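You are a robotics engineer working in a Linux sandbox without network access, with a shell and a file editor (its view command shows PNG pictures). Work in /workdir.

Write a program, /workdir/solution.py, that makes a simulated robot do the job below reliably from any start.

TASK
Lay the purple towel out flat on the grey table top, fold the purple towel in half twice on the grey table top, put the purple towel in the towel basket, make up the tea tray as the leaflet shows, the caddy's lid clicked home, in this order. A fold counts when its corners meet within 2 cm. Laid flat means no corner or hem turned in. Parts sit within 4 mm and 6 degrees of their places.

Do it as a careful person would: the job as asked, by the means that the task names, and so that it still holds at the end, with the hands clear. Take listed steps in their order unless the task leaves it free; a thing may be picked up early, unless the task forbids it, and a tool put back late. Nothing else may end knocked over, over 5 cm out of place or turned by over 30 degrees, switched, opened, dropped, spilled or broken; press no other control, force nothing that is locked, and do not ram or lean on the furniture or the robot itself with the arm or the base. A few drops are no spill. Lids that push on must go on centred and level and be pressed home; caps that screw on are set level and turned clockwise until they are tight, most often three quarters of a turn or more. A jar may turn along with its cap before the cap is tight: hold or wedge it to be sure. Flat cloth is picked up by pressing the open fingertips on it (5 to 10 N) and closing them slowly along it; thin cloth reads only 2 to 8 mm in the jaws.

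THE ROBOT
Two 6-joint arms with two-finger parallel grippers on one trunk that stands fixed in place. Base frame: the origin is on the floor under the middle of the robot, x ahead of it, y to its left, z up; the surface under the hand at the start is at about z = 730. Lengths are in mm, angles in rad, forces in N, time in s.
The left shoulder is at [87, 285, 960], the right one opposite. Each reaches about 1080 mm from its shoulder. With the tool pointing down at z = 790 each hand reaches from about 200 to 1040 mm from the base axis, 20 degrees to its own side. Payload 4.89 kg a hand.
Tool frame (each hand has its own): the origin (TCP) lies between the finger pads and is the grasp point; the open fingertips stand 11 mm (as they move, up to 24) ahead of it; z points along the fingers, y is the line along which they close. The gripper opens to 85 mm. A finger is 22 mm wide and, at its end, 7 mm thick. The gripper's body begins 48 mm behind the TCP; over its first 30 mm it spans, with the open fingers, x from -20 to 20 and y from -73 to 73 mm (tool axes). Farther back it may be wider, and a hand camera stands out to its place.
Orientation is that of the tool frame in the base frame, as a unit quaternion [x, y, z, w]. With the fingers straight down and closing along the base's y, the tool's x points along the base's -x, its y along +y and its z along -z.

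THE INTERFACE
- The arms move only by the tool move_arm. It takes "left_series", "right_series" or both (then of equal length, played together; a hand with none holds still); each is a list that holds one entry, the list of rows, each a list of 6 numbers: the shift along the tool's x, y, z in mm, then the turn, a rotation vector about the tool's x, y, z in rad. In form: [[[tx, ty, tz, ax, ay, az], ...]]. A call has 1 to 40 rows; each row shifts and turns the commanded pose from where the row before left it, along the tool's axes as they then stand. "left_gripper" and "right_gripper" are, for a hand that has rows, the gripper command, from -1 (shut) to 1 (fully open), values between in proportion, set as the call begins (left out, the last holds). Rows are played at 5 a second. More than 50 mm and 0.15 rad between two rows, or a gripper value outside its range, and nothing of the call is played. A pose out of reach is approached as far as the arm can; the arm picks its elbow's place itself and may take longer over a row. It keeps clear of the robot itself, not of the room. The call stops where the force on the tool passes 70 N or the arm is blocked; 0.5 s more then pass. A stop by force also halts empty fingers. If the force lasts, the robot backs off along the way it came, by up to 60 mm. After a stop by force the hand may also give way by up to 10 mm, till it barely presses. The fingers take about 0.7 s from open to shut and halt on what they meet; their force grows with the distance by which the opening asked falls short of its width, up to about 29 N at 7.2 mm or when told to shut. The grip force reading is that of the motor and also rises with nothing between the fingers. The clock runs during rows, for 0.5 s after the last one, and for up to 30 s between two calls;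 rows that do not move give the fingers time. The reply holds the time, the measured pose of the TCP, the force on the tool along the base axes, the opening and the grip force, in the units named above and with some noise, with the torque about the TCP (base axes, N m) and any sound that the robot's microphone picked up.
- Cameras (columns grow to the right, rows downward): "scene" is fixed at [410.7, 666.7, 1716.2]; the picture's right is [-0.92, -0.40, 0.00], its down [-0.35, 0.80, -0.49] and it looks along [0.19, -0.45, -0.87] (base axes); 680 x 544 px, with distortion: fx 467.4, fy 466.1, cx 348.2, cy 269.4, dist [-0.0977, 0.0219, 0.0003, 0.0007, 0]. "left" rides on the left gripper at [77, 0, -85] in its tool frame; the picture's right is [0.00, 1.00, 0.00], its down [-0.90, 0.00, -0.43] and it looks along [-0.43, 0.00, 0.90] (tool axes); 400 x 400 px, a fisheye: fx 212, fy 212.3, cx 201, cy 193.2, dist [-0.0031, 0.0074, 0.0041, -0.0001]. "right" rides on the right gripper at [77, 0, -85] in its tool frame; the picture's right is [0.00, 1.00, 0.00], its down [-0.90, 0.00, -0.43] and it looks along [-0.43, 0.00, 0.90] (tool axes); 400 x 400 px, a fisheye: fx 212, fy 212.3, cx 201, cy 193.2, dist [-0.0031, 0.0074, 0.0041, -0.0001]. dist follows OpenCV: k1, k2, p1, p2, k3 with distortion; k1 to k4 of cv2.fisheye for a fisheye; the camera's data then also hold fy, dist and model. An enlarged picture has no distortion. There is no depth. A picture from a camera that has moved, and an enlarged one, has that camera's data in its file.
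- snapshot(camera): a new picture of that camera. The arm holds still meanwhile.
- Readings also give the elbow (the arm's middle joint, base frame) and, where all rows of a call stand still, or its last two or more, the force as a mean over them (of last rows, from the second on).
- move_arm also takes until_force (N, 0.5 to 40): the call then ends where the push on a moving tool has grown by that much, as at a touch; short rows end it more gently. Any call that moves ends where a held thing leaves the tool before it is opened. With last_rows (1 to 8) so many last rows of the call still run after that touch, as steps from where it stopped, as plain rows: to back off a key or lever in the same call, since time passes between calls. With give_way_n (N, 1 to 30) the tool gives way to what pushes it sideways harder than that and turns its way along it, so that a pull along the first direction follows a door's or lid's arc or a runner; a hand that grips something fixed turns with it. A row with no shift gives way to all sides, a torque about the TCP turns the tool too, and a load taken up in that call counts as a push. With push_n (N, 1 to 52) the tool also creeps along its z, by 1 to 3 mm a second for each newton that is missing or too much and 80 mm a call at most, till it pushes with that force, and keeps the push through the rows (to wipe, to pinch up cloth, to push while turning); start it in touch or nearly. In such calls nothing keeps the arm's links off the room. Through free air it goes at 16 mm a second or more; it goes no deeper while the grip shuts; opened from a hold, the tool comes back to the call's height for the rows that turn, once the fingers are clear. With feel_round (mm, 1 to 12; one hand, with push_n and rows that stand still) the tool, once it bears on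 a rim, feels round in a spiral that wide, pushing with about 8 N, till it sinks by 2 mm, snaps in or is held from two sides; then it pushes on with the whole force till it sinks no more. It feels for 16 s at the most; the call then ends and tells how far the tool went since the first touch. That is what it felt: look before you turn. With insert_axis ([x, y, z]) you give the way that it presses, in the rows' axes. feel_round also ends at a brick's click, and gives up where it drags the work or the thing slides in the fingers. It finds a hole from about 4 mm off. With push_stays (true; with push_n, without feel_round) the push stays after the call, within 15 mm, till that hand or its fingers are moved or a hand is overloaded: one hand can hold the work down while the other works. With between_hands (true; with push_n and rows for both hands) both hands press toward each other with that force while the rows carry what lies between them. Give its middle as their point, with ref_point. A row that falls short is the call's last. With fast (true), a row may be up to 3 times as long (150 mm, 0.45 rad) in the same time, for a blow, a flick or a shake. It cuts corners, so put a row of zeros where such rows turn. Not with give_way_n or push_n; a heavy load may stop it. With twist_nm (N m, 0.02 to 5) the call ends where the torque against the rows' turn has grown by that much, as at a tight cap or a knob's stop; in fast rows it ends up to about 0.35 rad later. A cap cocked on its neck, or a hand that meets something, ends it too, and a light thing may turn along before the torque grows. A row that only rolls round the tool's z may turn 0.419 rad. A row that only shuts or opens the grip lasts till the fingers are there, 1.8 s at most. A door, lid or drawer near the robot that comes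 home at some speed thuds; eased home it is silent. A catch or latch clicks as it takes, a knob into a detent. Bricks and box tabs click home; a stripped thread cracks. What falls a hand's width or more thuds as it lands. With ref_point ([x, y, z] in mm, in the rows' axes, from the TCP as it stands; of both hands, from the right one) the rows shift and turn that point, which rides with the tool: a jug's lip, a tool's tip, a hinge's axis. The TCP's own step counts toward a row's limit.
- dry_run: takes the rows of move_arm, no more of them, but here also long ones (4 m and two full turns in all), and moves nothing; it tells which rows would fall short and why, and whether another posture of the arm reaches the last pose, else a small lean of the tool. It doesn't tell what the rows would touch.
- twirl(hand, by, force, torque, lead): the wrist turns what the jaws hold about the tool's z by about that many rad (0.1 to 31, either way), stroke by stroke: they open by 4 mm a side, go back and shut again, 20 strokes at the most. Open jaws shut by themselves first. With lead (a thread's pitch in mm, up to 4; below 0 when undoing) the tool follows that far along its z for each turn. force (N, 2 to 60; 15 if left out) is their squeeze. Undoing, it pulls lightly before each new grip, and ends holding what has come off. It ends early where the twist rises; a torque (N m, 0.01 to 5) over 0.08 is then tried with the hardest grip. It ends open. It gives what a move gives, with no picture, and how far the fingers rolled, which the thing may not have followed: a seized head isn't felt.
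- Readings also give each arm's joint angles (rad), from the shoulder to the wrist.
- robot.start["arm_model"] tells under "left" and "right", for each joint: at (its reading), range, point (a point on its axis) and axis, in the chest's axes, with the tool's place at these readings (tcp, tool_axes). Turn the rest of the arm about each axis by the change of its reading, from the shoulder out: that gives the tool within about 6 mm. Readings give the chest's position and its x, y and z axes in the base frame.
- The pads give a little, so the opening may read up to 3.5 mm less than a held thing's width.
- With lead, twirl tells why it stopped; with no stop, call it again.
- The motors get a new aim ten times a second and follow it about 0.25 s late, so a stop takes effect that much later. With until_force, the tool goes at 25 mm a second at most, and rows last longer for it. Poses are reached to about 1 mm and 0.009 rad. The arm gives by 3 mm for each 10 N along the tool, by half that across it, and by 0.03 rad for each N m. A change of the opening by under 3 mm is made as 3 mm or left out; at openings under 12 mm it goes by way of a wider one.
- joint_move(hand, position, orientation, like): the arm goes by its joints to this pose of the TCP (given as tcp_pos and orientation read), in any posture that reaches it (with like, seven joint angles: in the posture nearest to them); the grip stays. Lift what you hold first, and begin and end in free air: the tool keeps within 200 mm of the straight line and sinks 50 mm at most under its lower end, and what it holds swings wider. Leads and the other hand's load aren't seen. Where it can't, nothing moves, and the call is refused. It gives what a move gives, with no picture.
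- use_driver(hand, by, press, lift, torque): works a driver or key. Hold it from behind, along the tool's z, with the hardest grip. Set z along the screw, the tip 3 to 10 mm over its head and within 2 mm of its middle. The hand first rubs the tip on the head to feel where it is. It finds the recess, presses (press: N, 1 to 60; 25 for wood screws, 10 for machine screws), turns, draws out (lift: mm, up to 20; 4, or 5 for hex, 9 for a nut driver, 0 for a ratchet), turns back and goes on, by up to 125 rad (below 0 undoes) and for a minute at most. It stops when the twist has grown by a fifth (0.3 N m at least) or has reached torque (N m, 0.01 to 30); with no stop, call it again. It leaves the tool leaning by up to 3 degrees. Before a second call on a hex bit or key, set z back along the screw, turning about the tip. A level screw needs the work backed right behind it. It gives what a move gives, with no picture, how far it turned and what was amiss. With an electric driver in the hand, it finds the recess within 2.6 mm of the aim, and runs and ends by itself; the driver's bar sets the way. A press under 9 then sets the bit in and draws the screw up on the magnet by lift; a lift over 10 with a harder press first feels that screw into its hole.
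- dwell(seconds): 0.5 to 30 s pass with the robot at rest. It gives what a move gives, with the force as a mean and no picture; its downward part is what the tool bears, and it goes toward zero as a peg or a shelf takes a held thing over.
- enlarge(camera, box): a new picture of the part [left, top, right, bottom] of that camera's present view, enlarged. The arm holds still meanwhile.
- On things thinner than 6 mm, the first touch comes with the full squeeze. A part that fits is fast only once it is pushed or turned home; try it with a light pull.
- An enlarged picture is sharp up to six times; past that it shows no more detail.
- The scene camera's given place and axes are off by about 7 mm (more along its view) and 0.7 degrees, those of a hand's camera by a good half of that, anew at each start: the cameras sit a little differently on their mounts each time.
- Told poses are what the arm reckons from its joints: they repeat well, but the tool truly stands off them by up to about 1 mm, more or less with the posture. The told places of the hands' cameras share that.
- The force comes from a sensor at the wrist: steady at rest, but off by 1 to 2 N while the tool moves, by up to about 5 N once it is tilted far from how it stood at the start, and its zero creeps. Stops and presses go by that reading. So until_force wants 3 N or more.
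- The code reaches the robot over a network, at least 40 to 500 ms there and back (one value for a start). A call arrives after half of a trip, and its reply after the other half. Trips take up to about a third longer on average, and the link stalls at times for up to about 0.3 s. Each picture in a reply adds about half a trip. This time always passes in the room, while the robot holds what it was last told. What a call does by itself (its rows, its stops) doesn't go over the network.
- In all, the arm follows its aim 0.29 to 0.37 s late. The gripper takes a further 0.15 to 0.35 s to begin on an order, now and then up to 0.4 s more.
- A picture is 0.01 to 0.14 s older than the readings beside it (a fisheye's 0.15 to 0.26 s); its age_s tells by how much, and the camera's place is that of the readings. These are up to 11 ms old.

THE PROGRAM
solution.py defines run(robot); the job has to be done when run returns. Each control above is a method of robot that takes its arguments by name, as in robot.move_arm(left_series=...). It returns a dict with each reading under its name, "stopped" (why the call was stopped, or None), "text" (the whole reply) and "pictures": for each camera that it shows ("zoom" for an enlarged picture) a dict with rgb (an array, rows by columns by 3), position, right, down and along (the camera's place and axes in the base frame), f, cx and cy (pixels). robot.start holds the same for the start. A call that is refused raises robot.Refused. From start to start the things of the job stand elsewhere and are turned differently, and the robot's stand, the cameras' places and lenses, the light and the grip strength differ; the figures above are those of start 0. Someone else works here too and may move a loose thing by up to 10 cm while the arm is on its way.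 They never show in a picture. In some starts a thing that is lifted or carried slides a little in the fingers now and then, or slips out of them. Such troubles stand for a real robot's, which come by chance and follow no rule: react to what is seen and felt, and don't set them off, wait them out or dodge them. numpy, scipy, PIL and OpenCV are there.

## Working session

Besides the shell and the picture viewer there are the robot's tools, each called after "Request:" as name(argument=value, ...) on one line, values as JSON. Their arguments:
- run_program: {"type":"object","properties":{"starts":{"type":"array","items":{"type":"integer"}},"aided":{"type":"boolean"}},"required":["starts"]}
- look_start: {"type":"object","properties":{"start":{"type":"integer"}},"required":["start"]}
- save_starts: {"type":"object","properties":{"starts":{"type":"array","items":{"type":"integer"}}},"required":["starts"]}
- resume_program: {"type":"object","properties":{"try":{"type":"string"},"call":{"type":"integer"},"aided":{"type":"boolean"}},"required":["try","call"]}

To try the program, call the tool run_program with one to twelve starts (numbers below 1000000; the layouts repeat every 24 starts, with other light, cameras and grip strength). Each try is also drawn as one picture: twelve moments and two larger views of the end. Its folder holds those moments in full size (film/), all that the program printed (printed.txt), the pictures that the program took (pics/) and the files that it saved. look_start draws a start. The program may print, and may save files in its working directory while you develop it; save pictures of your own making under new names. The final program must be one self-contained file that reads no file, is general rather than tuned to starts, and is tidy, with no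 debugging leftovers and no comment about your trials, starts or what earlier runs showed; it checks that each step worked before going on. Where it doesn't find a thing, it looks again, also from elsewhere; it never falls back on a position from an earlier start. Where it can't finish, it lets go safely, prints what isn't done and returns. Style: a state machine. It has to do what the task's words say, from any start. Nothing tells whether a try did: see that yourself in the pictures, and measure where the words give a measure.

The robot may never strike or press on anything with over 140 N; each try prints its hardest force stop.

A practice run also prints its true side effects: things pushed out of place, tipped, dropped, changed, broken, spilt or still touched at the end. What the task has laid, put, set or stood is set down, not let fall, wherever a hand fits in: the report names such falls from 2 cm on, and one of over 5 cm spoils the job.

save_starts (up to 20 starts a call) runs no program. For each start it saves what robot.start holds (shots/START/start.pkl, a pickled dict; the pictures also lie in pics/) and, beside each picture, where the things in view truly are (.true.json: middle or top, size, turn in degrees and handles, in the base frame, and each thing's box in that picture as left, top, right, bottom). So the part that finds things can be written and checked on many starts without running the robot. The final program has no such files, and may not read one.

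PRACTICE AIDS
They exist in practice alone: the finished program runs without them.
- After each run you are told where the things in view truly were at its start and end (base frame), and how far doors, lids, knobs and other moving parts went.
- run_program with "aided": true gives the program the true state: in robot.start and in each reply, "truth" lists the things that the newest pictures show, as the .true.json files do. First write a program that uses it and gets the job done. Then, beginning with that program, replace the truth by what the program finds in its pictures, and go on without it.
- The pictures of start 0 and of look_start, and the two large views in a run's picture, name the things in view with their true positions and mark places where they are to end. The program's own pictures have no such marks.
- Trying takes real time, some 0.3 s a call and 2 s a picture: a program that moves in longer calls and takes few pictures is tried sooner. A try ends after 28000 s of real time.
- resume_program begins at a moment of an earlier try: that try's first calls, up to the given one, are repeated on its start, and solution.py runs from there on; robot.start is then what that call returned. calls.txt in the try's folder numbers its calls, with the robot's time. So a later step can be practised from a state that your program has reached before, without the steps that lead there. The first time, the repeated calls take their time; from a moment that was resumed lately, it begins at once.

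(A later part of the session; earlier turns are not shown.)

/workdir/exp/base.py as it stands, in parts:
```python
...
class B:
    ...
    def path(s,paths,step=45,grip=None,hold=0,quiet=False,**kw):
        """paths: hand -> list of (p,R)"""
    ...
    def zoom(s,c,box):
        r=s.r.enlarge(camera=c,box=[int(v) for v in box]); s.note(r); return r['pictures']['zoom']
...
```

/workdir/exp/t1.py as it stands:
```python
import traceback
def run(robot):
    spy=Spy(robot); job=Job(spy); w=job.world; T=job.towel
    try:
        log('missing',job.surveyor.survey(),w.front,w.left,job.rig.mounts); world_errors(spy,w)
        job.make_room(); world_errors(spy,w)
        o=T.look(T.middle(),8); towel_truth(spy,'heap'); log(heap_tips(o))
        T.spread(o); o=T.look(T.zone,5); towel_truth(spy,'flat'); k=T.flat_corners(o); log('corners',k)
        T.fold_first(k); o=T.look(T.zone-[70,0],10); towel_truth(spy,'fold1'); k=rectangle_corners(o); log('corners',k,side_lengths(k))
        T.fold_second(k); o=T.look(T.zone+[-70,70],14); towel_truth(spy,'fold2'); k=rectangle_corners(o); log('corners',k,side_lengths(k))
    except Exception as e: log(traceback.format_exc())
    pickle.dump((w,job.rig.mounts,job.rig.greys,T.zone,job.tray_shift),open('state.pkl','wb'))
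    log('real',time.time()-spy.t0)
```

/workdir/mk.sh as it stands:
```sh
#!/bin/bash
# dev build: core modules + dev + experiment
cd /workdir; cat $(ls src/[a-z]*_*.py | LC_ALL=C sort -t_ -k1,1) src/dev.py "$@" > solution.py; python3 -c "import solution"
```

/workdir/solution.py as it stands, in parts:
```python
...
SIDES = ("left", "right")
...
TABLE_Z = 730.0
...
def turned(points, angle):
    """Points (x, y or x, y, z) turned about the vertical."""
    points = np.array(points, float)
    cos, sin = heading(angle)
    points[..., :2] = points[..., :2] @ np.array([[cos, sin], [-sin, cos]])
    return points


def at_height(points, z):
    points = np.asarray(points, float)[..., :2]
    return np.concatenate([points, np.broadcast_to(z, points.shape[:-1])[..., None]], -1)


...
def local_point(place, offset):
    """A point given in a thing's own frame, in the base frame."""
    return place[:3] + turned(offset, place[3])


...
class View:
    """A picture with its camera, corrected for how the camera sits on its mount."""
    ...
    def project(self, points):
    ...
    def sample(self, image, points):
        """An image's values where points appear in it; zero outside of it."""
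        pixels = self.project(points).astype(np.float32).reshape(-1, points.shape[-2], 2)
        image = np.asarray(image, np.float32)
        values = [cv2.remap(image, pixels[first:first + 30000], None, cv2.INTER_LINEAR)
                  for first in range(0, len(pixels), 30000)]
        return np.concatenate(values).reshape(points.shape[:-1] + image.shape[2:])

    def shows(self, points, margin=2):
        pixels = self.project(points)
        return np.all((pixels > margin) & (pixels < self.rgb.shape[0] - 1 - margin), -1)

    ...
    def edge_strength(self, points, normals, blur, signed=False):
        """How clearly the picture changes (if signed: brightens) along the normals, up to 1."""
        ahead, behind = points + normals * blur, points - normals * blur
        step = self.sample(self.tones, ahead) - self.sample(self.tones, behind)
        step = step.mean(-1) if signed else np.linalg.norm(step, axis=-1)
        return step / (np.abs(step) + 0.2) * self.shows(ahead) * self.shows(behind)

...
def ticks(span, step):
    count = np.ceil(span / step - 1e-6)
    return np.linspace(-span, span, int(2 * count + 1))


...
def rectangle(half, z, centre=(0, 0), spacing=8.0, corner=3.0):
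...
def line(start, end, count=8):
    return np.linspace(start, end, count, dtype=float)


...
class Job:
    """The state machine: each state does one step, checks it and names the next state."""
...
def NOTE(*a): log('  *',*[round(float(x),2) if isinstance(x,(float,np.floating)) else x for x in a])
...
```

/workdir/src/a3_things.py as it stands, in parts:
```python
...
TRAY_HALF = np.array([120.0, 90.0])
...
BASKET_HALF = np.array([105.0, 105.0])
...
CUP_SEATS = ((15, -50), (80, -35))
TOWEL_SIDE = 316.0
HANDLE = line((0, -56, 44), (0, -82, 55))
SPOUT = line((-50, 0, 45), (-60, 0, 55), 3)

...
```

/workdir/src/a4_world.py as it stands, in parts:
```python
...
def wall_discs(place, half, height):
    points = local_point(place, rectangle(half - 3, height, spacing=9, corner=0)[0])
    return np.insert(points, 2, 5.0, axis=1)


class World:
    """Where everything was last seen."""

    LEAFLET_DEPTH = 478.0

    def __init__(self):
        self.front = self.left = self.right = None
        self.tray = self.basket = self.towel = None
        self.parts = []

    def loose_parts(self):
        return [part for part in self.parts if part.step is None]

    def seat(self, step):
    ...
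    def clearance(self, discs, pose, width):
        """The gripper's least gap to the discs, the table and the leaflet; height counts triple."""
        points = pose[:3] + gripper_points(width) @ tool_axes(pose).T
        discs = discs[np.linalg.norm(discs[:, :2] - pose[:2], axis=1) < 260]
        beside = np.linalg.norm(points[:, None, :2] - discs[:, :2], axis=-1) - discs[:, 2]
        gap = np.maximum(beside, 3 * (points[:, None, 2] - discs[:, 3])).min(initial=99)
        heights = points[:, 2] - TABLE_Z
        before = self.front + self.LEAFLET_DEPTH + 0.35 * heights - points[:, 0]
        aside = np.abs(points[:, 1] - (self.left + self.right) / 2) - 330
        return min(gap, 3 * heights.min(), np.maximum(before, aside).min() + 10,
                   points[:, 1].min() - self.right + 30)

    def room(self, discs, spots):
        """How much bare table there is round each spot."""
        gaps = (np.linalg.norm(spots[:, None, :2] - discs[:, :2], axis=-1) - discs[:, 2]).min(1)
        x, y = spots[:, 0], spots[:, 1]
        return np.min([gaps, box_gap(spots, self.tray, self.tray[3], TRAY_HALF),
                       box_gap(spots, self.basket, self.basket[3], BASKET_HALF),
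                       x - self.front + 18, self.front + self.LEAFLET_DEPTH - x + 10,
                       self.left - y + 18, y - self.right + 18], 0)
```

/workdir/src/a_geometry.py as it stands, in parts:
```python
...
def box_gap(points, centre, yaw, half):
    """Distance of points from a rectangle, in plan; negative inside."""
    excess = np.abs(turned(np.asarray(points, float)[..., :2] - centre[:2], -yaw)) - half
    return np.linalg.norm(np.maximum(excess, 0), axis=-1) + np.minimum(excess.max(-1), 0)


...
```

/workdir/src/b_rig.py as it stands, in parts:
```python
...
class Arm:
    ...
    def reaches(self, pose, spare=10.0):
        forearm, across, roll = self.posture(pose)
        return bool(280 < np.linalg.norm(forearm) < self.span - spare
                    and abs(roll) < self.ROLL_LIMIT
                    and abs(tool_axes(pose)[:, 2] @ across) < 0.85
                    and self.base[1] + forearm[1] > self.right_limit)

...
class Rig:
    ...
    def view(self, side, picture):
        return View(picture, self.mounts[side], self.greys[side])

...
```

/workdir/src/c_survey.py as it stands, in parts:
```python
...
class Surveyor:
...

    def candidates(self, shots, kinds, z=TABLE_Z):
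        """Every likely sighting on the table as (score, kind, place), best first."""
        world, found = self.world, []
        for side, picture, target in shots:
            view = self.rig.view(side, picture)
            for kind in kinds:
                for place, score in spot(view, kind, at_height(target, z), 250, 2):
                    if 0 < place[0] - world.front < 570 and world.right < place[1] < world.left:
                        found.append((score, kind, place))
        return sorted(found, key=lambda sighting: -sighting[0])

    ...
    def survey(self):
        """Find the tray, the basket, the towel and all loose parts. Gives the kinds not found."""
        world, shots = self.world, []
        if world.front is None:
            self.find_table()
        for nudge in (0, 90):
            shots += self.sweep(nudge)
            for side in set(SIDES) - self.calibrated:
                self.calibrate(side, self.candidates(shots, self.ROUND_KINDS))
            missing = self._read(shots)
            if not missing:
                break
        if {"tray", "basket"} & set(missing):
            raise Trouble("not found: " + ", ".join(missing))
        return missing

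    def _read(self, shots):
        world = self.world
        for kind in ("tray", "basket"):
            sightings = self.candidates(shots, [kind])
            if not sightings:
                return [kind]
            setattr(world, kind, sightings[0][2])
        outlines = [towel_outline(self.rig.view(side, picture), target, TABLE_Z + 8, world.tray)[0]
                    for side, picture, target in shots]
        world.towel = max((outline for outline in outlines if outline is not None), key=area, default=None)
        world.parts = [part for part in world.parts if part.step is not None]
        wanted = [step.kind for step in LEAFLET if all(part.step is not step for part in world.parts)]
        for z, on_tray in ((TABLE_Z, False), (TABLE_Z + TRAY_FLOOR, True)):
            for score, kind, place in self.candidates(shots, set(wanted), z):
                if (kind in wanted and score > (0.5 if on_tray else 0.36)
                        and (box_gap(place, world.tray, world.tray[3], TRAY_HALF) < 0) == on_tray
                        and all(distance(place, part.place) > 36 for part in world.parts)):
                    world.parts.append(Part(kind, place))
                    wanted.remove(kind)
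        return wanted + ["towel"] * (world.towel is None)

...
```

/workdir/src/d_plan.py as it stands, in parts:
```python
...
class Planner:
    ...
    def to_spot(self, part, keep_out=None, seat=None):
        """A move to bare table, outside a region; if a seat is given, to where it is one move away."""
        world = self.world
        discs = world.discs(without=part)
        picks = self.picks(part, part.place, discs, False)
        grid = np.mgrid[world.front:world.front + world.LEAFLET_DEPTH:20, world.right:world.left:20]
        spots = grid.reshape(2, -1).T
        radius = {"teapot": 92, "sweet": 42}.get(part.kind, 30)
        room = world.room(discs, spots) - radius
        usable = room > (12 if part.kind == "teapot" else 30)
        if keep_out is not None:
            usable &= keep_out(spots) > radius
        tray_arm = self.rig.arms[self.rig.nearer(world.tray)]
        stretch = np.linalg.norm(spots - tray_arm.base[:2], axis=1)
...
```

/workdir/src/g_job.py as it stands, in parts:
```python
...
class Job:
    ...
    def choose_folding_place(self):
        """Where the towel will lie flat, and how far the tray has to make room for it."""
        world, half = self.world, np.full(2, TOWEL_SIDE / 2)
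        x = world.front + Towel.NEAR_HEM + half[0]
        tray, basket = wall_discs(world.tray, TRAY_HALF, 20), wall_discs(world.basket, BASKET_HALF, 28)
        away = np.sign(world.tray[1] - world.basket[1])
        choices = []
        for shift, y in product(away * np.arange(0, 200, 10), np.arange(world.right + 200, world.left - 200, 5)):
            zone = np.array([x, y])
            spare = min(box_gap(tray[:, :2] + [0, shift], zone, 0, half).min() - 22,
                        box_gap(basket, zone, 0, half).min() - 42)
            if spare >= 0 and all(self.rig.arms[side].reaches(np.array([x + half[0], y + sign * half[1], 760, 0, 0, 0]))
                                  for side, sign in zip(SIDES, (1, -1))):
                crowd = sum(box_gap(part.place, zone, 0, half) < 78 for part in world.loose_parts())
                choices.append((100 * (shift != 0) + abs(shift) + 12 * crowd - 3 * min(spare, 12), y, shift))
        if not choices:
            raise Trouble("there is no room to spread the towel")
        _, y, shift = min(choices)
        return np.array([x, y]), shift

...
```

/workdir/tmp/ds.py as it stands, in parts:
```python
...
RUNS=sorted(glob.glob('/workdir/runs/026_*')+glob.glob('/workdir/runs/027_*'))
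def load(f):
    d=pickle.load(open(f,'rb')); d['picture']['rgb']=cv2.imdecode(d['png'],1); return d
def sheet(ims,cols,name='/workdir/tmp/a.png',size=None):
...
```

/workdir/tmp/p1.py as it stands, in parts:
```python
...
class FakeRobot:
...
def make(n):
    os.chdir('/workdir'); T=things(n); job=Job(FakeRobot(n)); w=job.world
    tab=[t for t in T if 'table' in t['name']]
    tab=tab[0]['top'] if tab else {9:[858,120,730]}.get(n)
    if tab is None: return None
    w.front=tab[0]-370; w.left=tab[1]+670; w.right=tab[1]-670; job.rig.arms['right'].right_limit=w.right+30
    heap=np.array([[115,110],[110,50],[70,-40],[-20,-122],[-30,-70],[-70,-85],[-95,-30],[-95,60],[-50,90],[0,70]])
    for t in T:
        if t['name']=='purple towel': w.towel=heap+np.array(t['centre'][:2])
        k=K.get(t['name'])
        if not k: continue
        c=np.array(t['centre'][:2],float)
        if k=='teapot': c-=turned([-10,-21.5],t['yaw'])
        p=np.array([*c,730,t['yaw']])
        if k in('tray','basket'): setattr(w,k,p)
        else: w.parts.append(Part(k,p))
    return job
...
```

View /workdir/tmp/a.png

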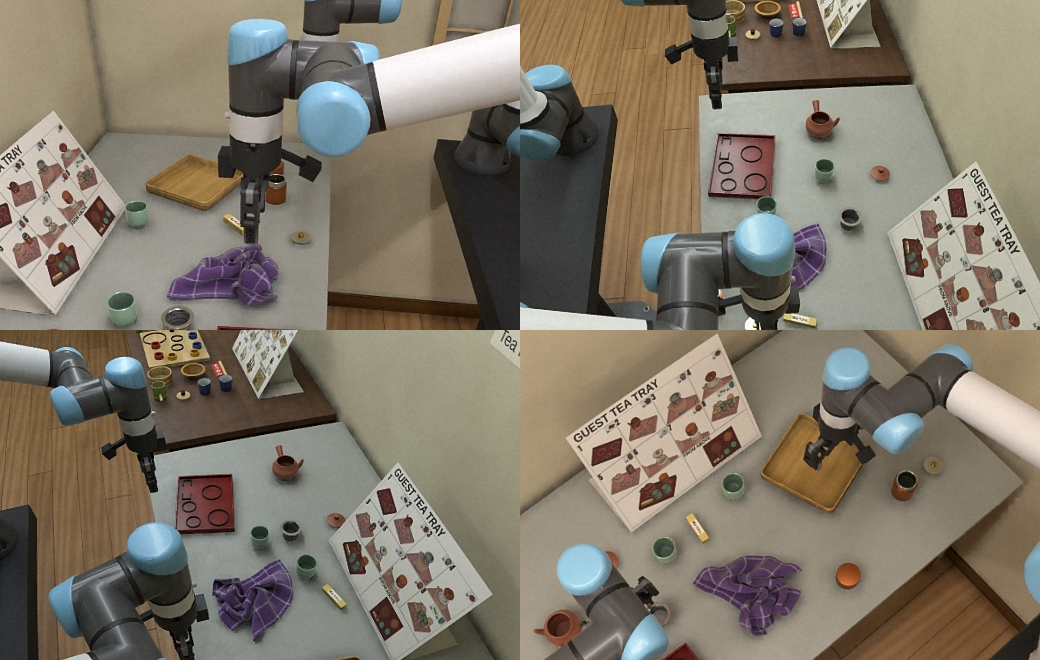

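```bash
cd /workdir/tmp; cat ds.py | head -40; sed -n 1,40p v6.py; ls ../runs/027_start25
```

```text
import sys,glob,pickle,os; sys.path.insert(0,'/workdir')
import numpy as np, cv2
np.set_printoptions(precision=1,suppress=True,linewidth=200)
RUNS=sorted(glob.glob('/workdir/runs/026_*')+glob.glob('/workdir/runs/027_*'))
def load(f):
    d=pickle.load(open(f,'rb')); d['picture']['rgb']=cv2.imdecode(d['png'],1); return d
def sheet(ims,cols,name='/workdir/tmp/a.png',size=None):
    ims=[cv2.resize(i,(size,size),interpolation=cv2.INTER_AREA) if size else i for i in ims]
    h=max(i.shape[0] for i in ims); w=max(i.shape[1] for i in ims)
    out=np.zeros((h*((len(ims)+cols-1)//cols),w*cols,3),np.uint8)
    for k,i in enumerate(ims):
        if i.ndim==2: i=np.dstack([i]*3)
        out[k//cols*h:k//cols*h+i.shape[0],k%cols*w:k%cols*w+i.shape[1]]=i
    cv2.imwrite(name,out[...,::-1])
from ds import *
from solution import *
from v1 import axis
import time
MO=pickle.load(open('mounts.pkl','rb'))
N={'teapot':'clay teapot','strainer':'tea strainer','teapot lid':'clay teapot lid','caddy':'copper caddy','inner lid':'inner caddy lid','outer lid':'outer caddy lid','cup':'celadon cup','sweet':'wrapped sweet','tray':'lacquer tea tray','basket':'towel basket'}
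def one(r):
    T=pickle.load(open(r+'/truth.pkl','rb')); tab=T['grey table top'][0]['top']; out=[]; grey={}; tm={k:0 for k in N}; G=[]
    for i in range(10):
        d=load(r+f'/survey{i}.pkl'); s=d['side']; v=View(d['picture'],np.zeros(6),grey.get(s)); grey[s]=v.grey; G.append(v._commonest_grey()-v.grey)
        for k in KINDS:
            t0=time.time()
            for p,sc in spot(v,k,np.array([*d['target'],730.]),260,2 if k=='cup' else 1):
                if p[0]<tab[0]-370 or abs(p[1]-tab[1])>670: continue
                j=min(range(len(T[N[k]])),key=lambda j:distance(axis(T[N[k]][j]),p)); t=T[N[k]][j]
                out.append((r[-2:],i,k,j,distance(axis(t),p),wrap(p[3]-t['yaw'],SHAPES[k].period if k=='basket' else 360),sc,p))
            tm[k]+=time.time()-t0
    return out,tm,G
KINDS=sys.argv[1:] or list(N)
if __name__=='__main__':
  from multiprocessing import Pool
  R=Pool(2).map(one,RUNS); A=[a for o,_,_ in R for a in o]
  print({k:round(v,1) for k,v in R[0][1].items()}); G=np.concatenate([g for _,_,g in R]); print('grey spread',np.abs(np.diff(G,axis=1)).max(0).round(2).tolist(),G[:,1].min().round(2),G[:,1].max().round(2))
  for k in KINDS:
    good=[a for a in A if a[2]==k and a[4]<15]; bad=[a for a in A if a[2]==k and a[4]>=15]
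    best={}
    for a in good:
        if a[6]>best.get((a[0],a[3]),[0]*7)[6]: best[a[0],a[3]]=a
    miss=[(r[-2:],j) for r in RUNS for j in range(1+(k=='cup')) if (r[-2:],j) not in best]
    print(k,len(good),'best scores min %.2f'%min(a[6] for a in best.values()),'any min %.2f'%min(a[6] for a in good),'MISS',miss,'yaw',np.round([a[5] for a in best.values()]) if k in('teapot','sweet','tray','basket') else '','BAD',[(a[0],a[1],round(float(a[6]),2),a[7][:2].astype(int).tolist()) for a in sorted(bad,key=lambda a:-a[6])[:5]],len(bad))
calleft0.pkl
calleft1.pkl
calleft2.pkl
calleft4.pkl
calleft5.pkl
calleft6.pkl
calls.txt
calright0.pkl
calright1.pkl
calright2.pkl
calright3.pkl
calright4.pkl
calright5.pkl
calright6.pkl
close0.pkl
close1.pkl
close10.pkl
close2.pkl
close3.pkl
close4.pkl
close5.pkl
close6.pkl
close7.pkl
close8.pkl
close9.pkl
film
film.png
log.txt
pics
printed.txt
solution.py
survey0.pkl
survey1.pkl
survey2.pkl
survey3.pkl
survey4.pkl
survey5.pkl
survey6.pkl
survey7.pkl
survey8.pkl
survey9.pkl
truth.pkl
```

```bash
cd /workdir/tmp; cat > l1.py <<'EOF'
from ds import *
from solution import *
MO=pickle.load(open('mounts.pkl','rb'))
rows=[]
for r in RUNS:
    T=pickle.load(open(r+'/truth.pkl','rb')); tab=T['grey table top'][0]['top']; front=tab[0]-370; mid=tab[1]
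    views=[]; grey={}
    for i in range(10):
        d=load(r+f'/survey{i}.pkl'); s=d['side']; v=View(d['picture'],np.zeros(6),grey.get(s)); grey[s]=v.grey; views.append(v)
    xs,ys=front+np.arange(440,600,1.5),mid+np.arange(-450,450,5)
    P=at_height(np.stack(np.meshgrid(xs,ys,indexing='ij'),-1),730.)
    S=sum(v.edge_strength(P,np.array([1,0,0]),2.0,True) for v in views)/np.maximum(sum(v.shows(P) for v in views),1)
    B=cv2.blur(S,(84,1),borderType=cv2.BORDER_CONSTANT); i,j=np.unravel_index(B.argmax(),B.shape)
    L=T.get('leaflet'); print(r[-2:],xs[i]-front,ys[j]-mid,B.max().round(2),'true',None if not L else (L[0]['centre'][0]-96.5-front,L[0]['centre'][1]-mid,L[0]['yaw']))
    im=sum(v.sample(v.rgb,P) for v in views)/np.maximum(sum(v.shows(P) for v in views),1)[...,None]
    im=im.astype(np.uint8).copy(); cv2.line(im,(j-42,i),(j-42,i-10),(255,0,0)); cv2.line(im,(j+42,i),(j+42,i-10),(255,0,0))
    rows+=[cv2.resize(im,(360,107)),cv2.resize(np.clip(S*255+128,0,255).astype(np.uint8),(360,107))]
sheet(rows,4)
EOF
python3 l1.py
```

```text
24 507.5 105.0 0.58 true (502.5, 97.0, -90.0)
25 492.5 210.0 0.2 true (482.5, -20.0, -92.0)
26 534.5 0.0 0.25 true (524.5, -1.0, -94.0)
27 519.5 -105.0 0.29 true (513.5, -104.0, -90.0)
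28 447.5 -275.0 0.22 true (501.5, 16.0, -93.0)
29 522.5 55.0 0.18 true (510.5, -98.0, -92.0)
30 591.5 15.0 0.25 true (514.5, 6.0, -92.0)
31 533.0 -25.0 0.21 true (516.5, -28.0, -95.0)
32 537.5 90.0 0.59 true (532.5, 86.0, -90.0)
33 492.5 -120.0 0.22 true (495.5, 46.0, -92.0)
34 527.0 -20.0 0.35 true (522.5, -28.0, -89.0)
35 537.5 165.0 0.18 true (530.5, -11.0, -92.0)
36 533.0 -60.0 0.15 true (529.5, 64.0, -93.0)
```

View /workdir/tmp/a.png

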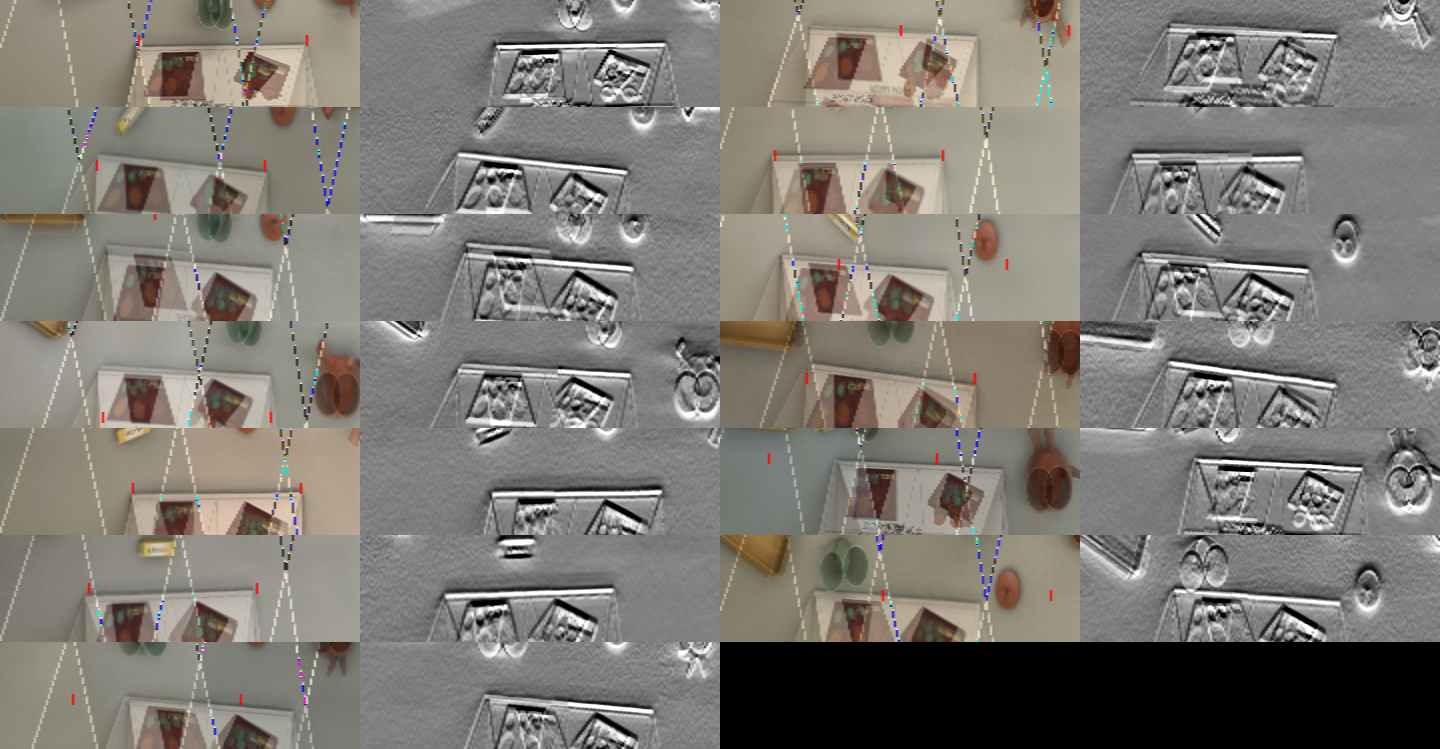

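```bash
cd /workdir; python3 - <<'EOF'
import re
p='src/c_survey.py'; s=open(p).read()
s=s.replace('''    def candidates(self, shots, kinds, z=TABLE_Z):''','''    def find_leaflet(self, shots):
        """The middle and turn of the standing leaflet's foot: a long, bright edge at the back."""
        world, found = self.world, []
        views = [self.rig.view(side, picture) for side, picture, _ in shots]
        grid = at_height(np.stack(np.meshgrid(ticks(110, 2), ticks(600, 6), indexing="ij"), -1), TABLE_Z)
        for yaw in ticks(10, 1):
            points = turned(grid, yaw) + [world.front + 510, (world.left + world.right) / 2, 0]
            edges = sum(view.edge_strength(points, turned((1, 0, 0), yaw), 3, True) for view in views)
            edges = edges / np.maximum(sum(view.shows(points) for view in views), 1)
            scores = cv2.blur(edges, (int(LEAFLET_WIDTH / 6), 1), borderType=cv2.BORDER_CONSTANT)
            found.append((scores.max(), *points.reshape(-1, 3)[scores.argmax()], yaw))
        score, *place = max(found)
        NOTE("leaflet", score, np.array(place))
        return np.array(place) if score > 0.2 else None

    def candidates(self, shots, kinds, z=TABLE_Z):''')
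s=s.replace('''        for kind in ("tray", "basket"):
            sightings''','''        world.leaflet = self.find_leaflet(shots)
        if world.leaflet is None:
            return ["leaflet"]
        for kind in ("tray", "basket"):
            sightings''')
s=s.replace('if {"tray", "basket"} & set(missing):','if {"leaflet", "tray", "basket"} & set(missing):')
open(p,'w').write(s)
p='src/a3_things.py'; s=open(p).read()
s=s.replace('TOWEL_SIDE = 316.0\n','TOWEL_SIDE = 316.0\nLEAFLET_WIDTH = 420.0\n')
open(p,'w').write(s)
p='src/a4_world.py'; s=open(p).read()
s=s.replace('''    LEAFLET_DEPTH = 478.0

''','')
s=s.replace("self.tray = self.basket = self.towel = None","self.leaflet = self.tray = self.basket = self.towel = None")
s=s.replace('''        heights = points[:, 2] - TABLE_Z
        before = self.front + self.LEAFLET_DEPTH + 0.35 * heights - points[:, 0]
        aside = np.abs(points[:, 1] - (self.left + self.right) / 2) - 330
        return min(gap, 3 * heights.min(), np.maximum(before, aside).min() + 10,
                   points[:, 1].min() - self.right + 30)
''','''        return min(gap, 3 * (points[:, 2].min() - TABLE_Z), self.leaflet_gap(points).min(),
                   points[:, 1].min() - self.right + 30)

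    def leaflet_gap(self, points):
        """How far points are before or beside the leaflet, which leans back."""
        x, y, z = turned(points - self.leaflet[:3], -self.leaflet[3]).T
        return np.maximum(0.45 * z - x - 4, np.abs(y) - LEAFLET_WIDTH / 2 - 12)
''')
s=s.replace('''                       x - self.front + 18, self.front + self.LEAFLET_DEPTH - x + 10,
''','''                       x - self.front + 18, self.leaflet_gap(at_height(spots, TABLE_Z)),
''')
s=s.replace('''    points = local_point(place, rectangle(half - 3, height, spacing=9, corner=0)[0])
    return np.insert(points, 2, 5.0, axis=1)''','''    points = local_point(place, rectangle(half - 1.5, height, spacing=6, corner=0)[0])
    return np.insert(points, 2, 3.5, axis=1)''')
open(p,'w').write(s)
p='src/d_plan.py'; s=open(p).read()
s=s.replace("world.front:world.front + world.LEAFLET_DEPTH:20","world.front:world.front + 500:20")
open(p,'w').write(s)
p='src/b_rig.py'; s=open(p).read()
s=s.replace("280 < np.linalg.norm(forearm)","178 < np.linalg.norm(forearm)")
open(p,'w').write(s)
EOF
./mk.sh exp/t1.py; cd tmp; cat > l1.py <<'EOF'
from ds import *
from solution import *
from p1 import FakeRobot
MO=pickle.load(open('mounts.pkl','rb'))
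import time
for r in RUNS:
    T=pickle.load(open(r+'/truth.pkl','rb')); tab=T['grey table top'][0]['top']; front=tab[0]-370; mid=tab[1]
    j=Job(FakeRobot(0)); w=j.world; w.front=front; w.left=mid+670; w.right=mid-670
    shots=[]
    for i in range(10):
        d=load(r+f'/survey{i}.pkl'); shots.append((d['side'],d['picture'],d['target']))
    for s in SIDES:
        j.rig.mounts[s]=MO.get((r,s),np.zeros(6))
    L=T['leaflet'][0]; t=time.time()
    p=j.surveyor.find_leaflet(shots); print('   err',p[:2]-(np.array(L['centre'][:2])-turned((96.5,0),L['yaw']+90)),p[3]-L['yaw']-90,round(time.time()-t,1))
print(list(MO)[:2])
EOF
python3 l1.py
```

```text
  * leaflet 0.6 [944. 216. 730.   0.]
   err [ 3.5 -1. ] 0.0 1.6
  * leaflet 0.59 [975.4 -97.2 730.   -2. ]
   err [ 4.8 -0.6] 0.0 1.5
  * leaflet 0.61 [964.4 -75.1 730.   -4. ]
   err [ 1.6 -0.9] 0.0 1.6
  * leaflet 0.62 [1054.  -32.  730.    0.]
   err [2.5 2. ] 0.0 1.7
  * leaflet 0.62 [1043.3   44.3  730.    -3. ]
   err [3.6 3.2] 0.0 2.1
  * leaflet 0.53 [1001.6   35.7  730.    -3. ]
   err [ 3.  10.3] -1.0 1.7
  * leaflet 0.61 [954.4 -18.2 730.   -2. ]
   err [1.9 2.4] 0.0 1.9
  * leaflet 0.64 [1058.4  -99.   730.    -5. ]
   err [3.5 0.6] 0.0 1.7
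  * leaflet 0.54 [1074.4  110.5  730.     1. ]
   err [3.9 4.5] 1.0 1.5
  * leaflet 0.64 [987.9 174.4 730.   -2. ]
   err [4.3 5. ] 0.0 1.9
  * leaflet 0.55 [1064.8   -3.4  730.     2. ]
   err [4.3 6.3] 1.0 1.6
  * leaflet 0.63 [1022.    69.2  730.    -2. ]
   err [3.4 6.8] 0.0 1.5
  * leaflet 0.65 [1019.7   41.   730.    -3. ]
   err [2.1 1.9] 0.0 1.8
[('/workdir/runs/026_start24', 'left'), ('/workdir/runs/026_start24', 'right')]
```

```bash
cd /workdir/tmp; python3 - <<'EOF'
s=open('p1.py').read()
s=s.replace("    heap=np.array","""    w.leaflet=np.array([w.front+505,tab[1]-35,730,0.])
    if n<13:
        L=pickle.load(open(RUNS[n]+'/truth.pkl','rb'))['leaflet'][0]; w.leaflet=np.array([*(np.array(L['centre'][:2])-turned((94,0),L['yaw']+90)),730,L['yaw']+90])
    if n==22: w.basket=np.array([800,-250,730,20.])
    heap=np.array""")
open('p1.py','w').write(s)
EOF
(timeout 550 python3 p2.py $(seq 0 11) > o1.txt 2>&1 &  timeout 550 python3 p2.py $(seq 12 23) > o2.txt 2>&1; wait); cat o1.txt o2.txt
```

```text
0 zone185 sh40.0 P:straine/l P:teapot /l P:cup/l P:sweet/l R:outer l/r cpu 2.8 0.9
1 zone25 sh0.0 P:cup/l P:straine/l P:teapot /ll15 P:cup/r P:sweet/ll15 P:caddy/l R:teapot/l R:inner l/r R:outer l/r cpu 3.8 1.6
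2 zone-110 sh0.0 P:cup/l P:cup/l P:caddy/l R:teapot/l S:inner lid/r S:outer lid/r S:sweet/r cpu 2.2 0.5
3 zone60 sh20.0 P:straine/l P:cup/l P:cup/ll15 P:caddy/l P:sweet/ll45 R:teapot/l S:teapot/r R:inner l/rl15 cpu 2.7 1.3
4 zone-5 sh0.0 P:cup/l P:cup/ll15 P:sweet/ll45 P:caddy/l P:inner l/l R:teapot/ll25 R:teapot /ll15 R:outer l/r cpu 2.6 1.5
5 zone180 sh120.0 P:straine/l P:cup/l P:caddy/l P:cup/r R:teapot/l R:teapot /ll15 R:inner l/rl15 R:outer l/r S:cup/r R:sweet/rl25 cpu 3.5 1.8
6 zone5 sh0.0 P:teapot /l P:straine/l P:cup/ll15 P:inner l/r P:sweet/ll15 R:outer l/r cpu 4.4 1.0
7 zone-35 sh0.0 P:cup/ll-15 P:teapot /ll15 P:cup/ll45 P:sweet/ll35 R:caddy/r R:inner l/r R:outer l/r cpu 1.8 1.8
8 zone-45 sh0.0 P:cup/rl15 P:caddy/l P:inner l/l R:teapot/l R:teapot /ll15 R:outer l/r R:cup/rl15 R:sweet/ll45 cpu 2.7 1.6
9 zone80 sh0.0 P:straine/l P:cup/l P:cup/ll15 P:caddy/l R:sweet/ll25 cpu 2.6 0.6
10 zone30 sh0.0 P:cup/l P:teapot /ll15 P:caddy/l P:cup/ll25 R:outer l/r R:sweet/rl45 cpu 1.9 1.2
11 zone60 sh0.0 P:straine/l P:cup/l P:inner l/r P:sweet/l R:teapot /ll15 R:outer l/r R:cup/rl15 cpu 2.2 1.4
12 zone-65 sh0.0 P:straine/l P:cup/l P:cup/rl25 P:sweet/ll15 P:caddy/l S:inner lid/r S:outer lid/r R:cup/ll15 cpu 3.1 0.7
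13 zone45 sh70.0 P:straine/l P:cup/l P:cup/ll15 P:sweet/ll15 S:inner lid/r S:outer lid/r cpu 2.0 0.5
14 zone40 sh60.0 P:cup/l P:straine/l P:sweet/ll15 P:cup/ll15 P:caddy/r R:outer l/r cpu 2.8 1.0
15 zone-40 sh0.0 P:cup/l P:straine/l P:caddy/r P:sweet/l P:inner l/l R:teapot /ll15 S:outer lid/r cpu 3.5 0.7
16 zone60 sh0.0 P:straine/l P:cup/l P:cup/ll15 P:inner l/r P:sweet/ll25 R:teapot/ll-25r-20 FAIL teapot lid[1065.  277.  730.  -20.] R:caddy/r R:outer l/r cpu 2.2 1.5
17 zone125 sh0.0 P:teapot /l P:cup/l P:sweet/l P:inner l/l R:straine/rl15 cpu 2.0 0.8
18 zone-5 sh0.0 P:straine/l P:cup/l P:sweet/l P:outer l/l S:caddy/r S:inner lid/r S:cup/r cpu 3.4 0.6
19 zone55 sh0.0 P:cup/l P:cup/rl15 P:sweet/l P:inner l/r P:caddy/l R:teapot /ll15 R:outer l/r cpu 3.3 1.4
20 zone25 sh0.0 P:sweet/l P:caddy/r P:cup/ll15 R:teapot/l R:teapot /ll15 R:outer l/r R:cup/ll15 cpu 1.8 1.5
21 zone70 sh0.0 P:teapot /l P:cup/l P:caddy/l P:sweet/l R:teapot/ll-25 R:straine/ll15 R:outer l/r R:cup/rl15 cpu 2.9 1.6
22 zone95 sh0.0 P:cup/ll35 P:teapot /l P:cup/ll25 P:sweet/ll15 P:inner l/l P:caddy/r R:teapot/ll25 R:straine/ll15 cpu 2.6 0.8
Traceback (most recent call last):
  File "/workdir/tmp/p2.py", line 34, in <module>
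    for n in map(int,sys.argv[1:]): sim(n)
                                    ~~~^^^
  File "/workdir/tmp/p2.py", line 8, in sim
    j.towel.zone,shift=j.choose_folding_place(); gap=j.keep_out(shift)
                       ~~~~~~~~~~~~~~~~~~~~~~^^
  File "/workdir/solution.py", line 1517, in choose_folding_place
    raise Trouble("there is no room to spread the towel")
solution.Trouble: there is no room to spread the towel
```

```bash
cd /workdir/tmp; python3 - <<'EOF'
import sys; sys.path.insert(0,'/workdir')
from p1 import *
j=make(23); w=j.world; print(w.front,w.left,w.right,w.tray,w.basket)
half=np.full(2,158.); x=w.front+34+158
tray, basket = wall_discs(w.tray, TRAY_HALF, 20), wall_discs(w.basket, BASKET_HALF, 28)
for y in range(0,300,15):
    z=np.array([x,y]); print(y,box_gap(tray[:,:2],z,0,half).min().round(),box_gap(basket,z,0,half).min().round(),[j.rig.arms[side].reaches(np.array([x + half[0], y + sign * half[1], 760, 0, 0, 0])) for side, sign in zip(SIDES, (1, -1))])
EOF
```

```text
538.0 790.0 -550.0 [663. 445. 730. -90.] [ 855. -184.  730.   98.]
0 168.0 -73.0 [True, True]
15 154.0 -59.0 [True, True]
30 138.0 -46.0 [True, True]
45 124.0 -33.0 [True, True]
60 108.0 -20.0 [True, True]
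75 94.0 -7.0 [True, True]
90 78.0 7.0 [True, True]
105 64.0 22.0 [True, True]
120 48.0 37.0 [True, True]
135 34.0 51.0 [True, False]
150 18.0 66.0 [True, False]
165 4.0 81.0 [True, False]
180 -12.0 96.0 [True, False]
195 -26.0 111.0 [True, False]
210 -42.0 126.0 [True, False]
225 -56.0 140.0 [True, False]
240 -72.0 155.0 [True, False]
255 -86.0 170.0 [True, False]
270 -102.0 185.0 [True, False]
285 -116.0 200.0 [True, False]
```

```bash
cd /workdir; python3 - <<'EOF'
p='src/g_job.py'; s=open(p).read()
s=s.replace("if spare >= 0 and all(","if spare > -12 and all(")
s=s.replace("12 * crowd - 3 * min(spare, 12), y, shift))","12 * crowd - 3 * min(spare, 12) - 10 * min(spare, 0), y, shift))")
open(p,'w').write(s)
EOF
./mk.sh exp/t1.py; cd tmp; python3 p2.py 23
```

```text
23 zone125 sh0.0 P:straine/l P:sweet/l P:cup/ll15 P:inner l/l R:teapot/ll-25r20 R:cup/ll25 cpu 2.2 0.8
```

Request:
run_program(starts=[36], aided=true)

```text
start 36: the program crashed; ended at 343 s after 142 calls; force stops 0; side effects: none; picture: runs/029_start36/film.png
truly, at the start (base frame, mm): purple towel middle [625.0, 20.0, 750.0], its own corners [[524.0, 44.0, 734.0], [593.0, -53.0, 733.0], [632.0, -109.0, 737.0], [709.0, 156.0, 739.0]], 34% lying open; grey table top top [858.0, -30.0, 730.0], turned -90.0 degrees; chaki basket top [779.0, -388.0, 734.0], turned -93.0 degrees; lacquer tea tray middle [600.0, 270.0, 740.0], turned -94.0 degrees; clay teapot middle [902.0, 382.0, 762.0], turned -170.0 degrees; tea strainer middle [782.0, 182.0, 749.0], turned 176.0 degrees; clay teapot lid middle [903.0, 159.0, 744.0], turned -88.0 degrees; copper caddy middle [553.0, -242.0, 762.0], turned -40.0 degrees; inner caddy lid middle [604.0, -373.0, 739.0], turned -38.0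 degrees; celadon cup middle [856.0, 14.0, 758.0], turned 114.0 degrees; celadon cup middle [901.0, -127.0, 758.0], turned 179.0 degrees; wrapped sweet middle [758.0, -218.0, 738.0], turned -4.0 degrees; outer caddy lid middle [585.0, -529.0, 745.0], turned 78.0 degrees; towel basket middle [779.0, -388.0, 744.0], turned -93.0 degrees
truly, at the end (base frame, mm): purple towel middle [582.0, 20.0, 744.0], its own corners [[518.0, 108.0, 733.0], [523.0, 88.0, 754.0], [517.0, 112.0, 751.0], [513.0, 102.0, 740.0]], 26% lying open; grey table top top [858.0, -30.0, 730.0], turned -90.0 degrees; chaki basket top [779.0, -388.0, 734.0], turned -93.0 degrees; lacquer tea tray middle [600.0, 270.0, 740.0], turned -94.0 degrees; clay teapot middle [902.0, 382.0, 762.0], turned -170.0 degrees; tea strainer middle [782.0, 182.0, 749.0], turned 176.0 degrees; clay teapot lid middle [903.0, 159.0, 744.0], turned -88.0 degrees; copper caddy middle [548.0, 475.0, 762.0], turned 30.0 degrees; inner caddy lid middle [604.0, -373.0, 739.0], turned -38.0 degrees; celadon cup middle [788.0, 294.0, 758.0], turned 125.0 degrees; celadon cup middle [901.0, -127.0, 758.0], turned 179.0 degrees; wrapped sweet middle [767.0, 454.0, 738.0], turned -4.0 degrees; outer caddy lid middle [585.0, -529.0, 745.0], turned 78.0 degrees
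Traceback (most recent call last):
  File "solution.py", line 1623, in run
    pickle.dump((w,job.rig.mounts,job.rig.greys,T.zone,job.tray_shift),open('state.pkl','wb'))
    ~~~~~~~~~~~^^^^^^^^^^^^^^^^^^^^^^^^^^^^^^^^^^^^^^^^^^^^^^^^^^^^^^^^^^^^^^^^^^^^^^^^^^^^^^^
_pickle.PicklingError: Can't pickle <class '<run_path>.World'>: import of module '<run_path>' failed
```

```bash
cd /workdir; grep -v "^   #" runs/029_start36/log.txt | cut -c1-260
```

```text
  * leaflet 0.63 [1021.1   41.8  730.    -3. ]
missing [] 468.0 654.0 {'left': array([-1. ,  0.6, -2.6,  0.1, -0.1,  0.1]), 'right': array([-4.8, -3.4,  0.9,  0.2, -0.4,  0. ])}
  err tray [598.9 269.4 730.  -94.2] [1.1 0.6] 0.2
  err basket [ 780.1 -389.3  730.    -3. ] [-1.1  1.3] 0.0
  err sweet [ 757.7 -218.1  730.    -4.6] [0.3 0.1] 0.6
  err caddy [ 553.3 -243.3  730.     0. ] [-0.3  1.3] 
  err strainer [781.1 182.6 730.    0. ] [ 0.9 -0.6] 
  err cup [ 901.3 -126.7  730.     0. ] [-0.3 -0.3] 
  err teapot [ 894.7  358.   730.  -170.2] [1.2 1.1] 0.2
  err cup [855.5  13.2 730.    0. ] [0.5 0.8] 
  err inner lid [ 604.1 -372.4  730.     0. ] [-0.1 -0.6] 
  err outer lid [ 584.3 -528.8  730.     0. ] [ 0.7 -0.2] 
  err teapot lid [902.9 159.6 730.    0. ] [ 0.1 -0.6] 
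  * zone [660. -66.] 0.0
  * park cup [855.5  13.2 730.    0. ] left [855.5  13.2 784.9 345.    0.    0. ] [788. 294. 730.  10.]
  * set down cup -0.08
  * park sweet [ 757.7 -218.1  730.    -4.6] left [ 757.6 -218.1  764.5   -4.6   15.     0. ] [768.  454.  730.   -4.6]
  * set down sweet 0.95
  * park caddy [ 553.3 -243.3  730.     0. ] left [ 553.3 -243.3  778.4  315.     0.     0. ] [548. 474. 730.  70.]
  * set down caddy -0.25
  err tray [598.9 269.4 730.  -94.2] [1.1 0.6] 0.2
  err basket [ 780.1 -389.3  730.    -3. ] [-1.1  1.3] 0.0
  err sweet [768.  454.  730.   -4.6] [-1.  0.] 0.6
  err caddy [548. 474. 730.  70.] [0. 1.] 
  err strainer [781.1 182.6 730.    0. ] [ 0.9 -0.6] 
  err cup [ 901.3 -126.7  730.     0. ] [-0.3 -0.3] 
  err teapot [ 894.7  358.   730.  -170.2] [1.2 1.1] 0.2
  err cup [788. 294. 730.  10.] [0. 0.] 
  err inner lid [ 604.1 -372.4  730.     0. ] [-0.1 -0.6] 
  err outer lid [ 584.3 -528.8  730.     0. ] [ 0.7 -0.2] 
  err teapot lid [902.9 159.6 730.    0. ] [ 0.1 -0.6] 
TOWEL heap [[524, 44, 734], [593, -53, 733], [632, -109, 737], [709, 156, 739]] 0.34 791.0
[(np.float32(0.58666664), array([ 630.2, -107.5]), array([-0.5, -0.9])), (np.float32(0.45333338), array([708.2, 153.5]), array([0.3, 0.9])), (np.float32(0.39999998), array([522.2,  75.5]), array([-0.9,  0.5])), (np.float32(0.34666666), array([579.2, -73. ]), a
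TOWEL flat [[497, 102, 733], [493, -215, 733], [791, -218, 733], [807, 89, 736]] 0.98 747.0
  * flat? [320.2 309.8 305.5 319.7] [-3.1 -8.7 -3.1 -5.7] 0.98
corners [[ 494.9  104. ]
 [ 485.  -216. ]
 [ 794.7 -216. ]
 [ 814.2   88.9]]
TOWEL fold1 [[519, 106, 733], [503, -211, 733], [495, -215, 737], [516, 100, 749]] 0.51 750.0
corners [[ 513.6  105. ]
 [ 494.  -218.6]
 [ 646.5 -222.1]
 [ 669.8   93.7]] [324.2 152.6 316.6 156.6]
TOWEL fold2 [[518, 108, 733], [523, 88, 754], [517, 112, 751], [513, 102, 740]] 0.26 779.0
corners [[514.4 117.8]
 [501.8 -54.1]
 [655.9 -61.1]
 [668.4  90.1]] [172.3 154.2 151.7 156.5]
```

View /workdir/runs/029_start36/film.png

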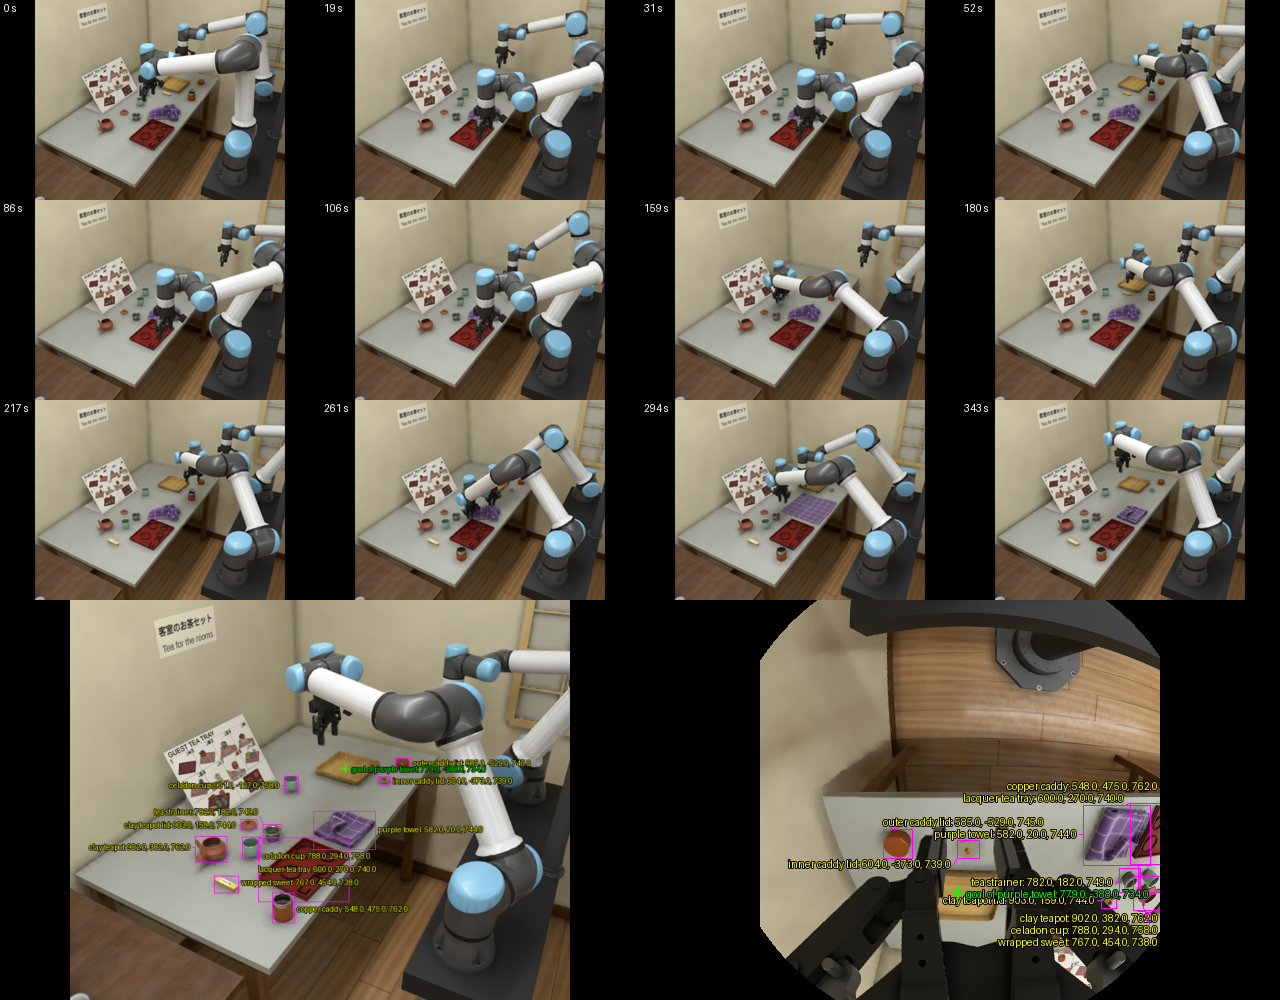

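```bash
cd /workdir; ls runs/029_start36/pics | head -8; head -8 runs/029_start36/log.txt | cut -c1-200; python3 - <<'EOF'
import sys; sys.path.insert(0,'tmp')
from ds import *
from solution import *
import json
f=sorted(glob.glob('runs/029_start36/pics/*zoom.png'))[0]; J=json.load(open(f[:-3]+'json')); print(f,J)
J['rgb']=cv2.imread(f)[...,::-1]; J={k:(np.array(v) if isinstance(v,list) else v) for k,v in J.items()}
v=View(J); im=v.rgb.copy()
for x,y,c in((488,640,(255,0,0)),(468,654,(0,0,255))):
    q=v.project(np.array([[x,300,730],[x,y,730],[800,y,730.]])); cv2.polylines(im,[q.astype(np.int32)],False,c,1)
sheet([v.rgb,im],2)
EOF
```

```text
000_left.json
000_left.png
000_right.json
000_right.png
000_scene.json
000_scene.png
002_zoom.json
002_zoom.png
   #1 3.4 l [608.3, 660.0, 1068.4, -0.1, -5.2, -0.1] F[-0.1, -0.5, -0.1] w85.1 g0.1 j-35   
   #2 enlarge {'camera': 'left', 'box': [94, 11, 308, 225]}
   #3 6.2 l [668.1, 513.7, 1058.5, 0.0, -5.2, -0.2] F[-0.2, -0.1, 0.7] w85.1 g0.0 j-21   
   #4 enlarge {'camera': 'left', 'box': [98, 14, 304, 220]}
   #5 9.3 l [889.6, 514.3, 1069.9, 0.0, 3.3, 0.2] F[-0.2, -0.6, -0.4] w85.1 g0.0 j-16   
   #6 enlarge {'camera': 'left', 'box': [98, 15, 302, 219]}
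   #7 12.6 l [890.4, 249.3, 1068.7, -0.0, 3.2, 0.2] F[0.2, 0.0, 0.4] w85.1 g0.0 j3   
   #8 enlarge {'camera': 'left', 'box': [98, 15, 302, 219]}
runs/029_start36/pics/002_zoom.png {'position': [538.7, 660.2, 1159.4], 'right': [0.0018, 1.0, -0.0022], 'down': [0.9376, -0.0009, 0.3475], 'along': [0.3475, -0.0027, -0.9376], 'f': 260.1, 'cx': 199.8, 'cy': 348.4, 'age_s': 0.173}
```

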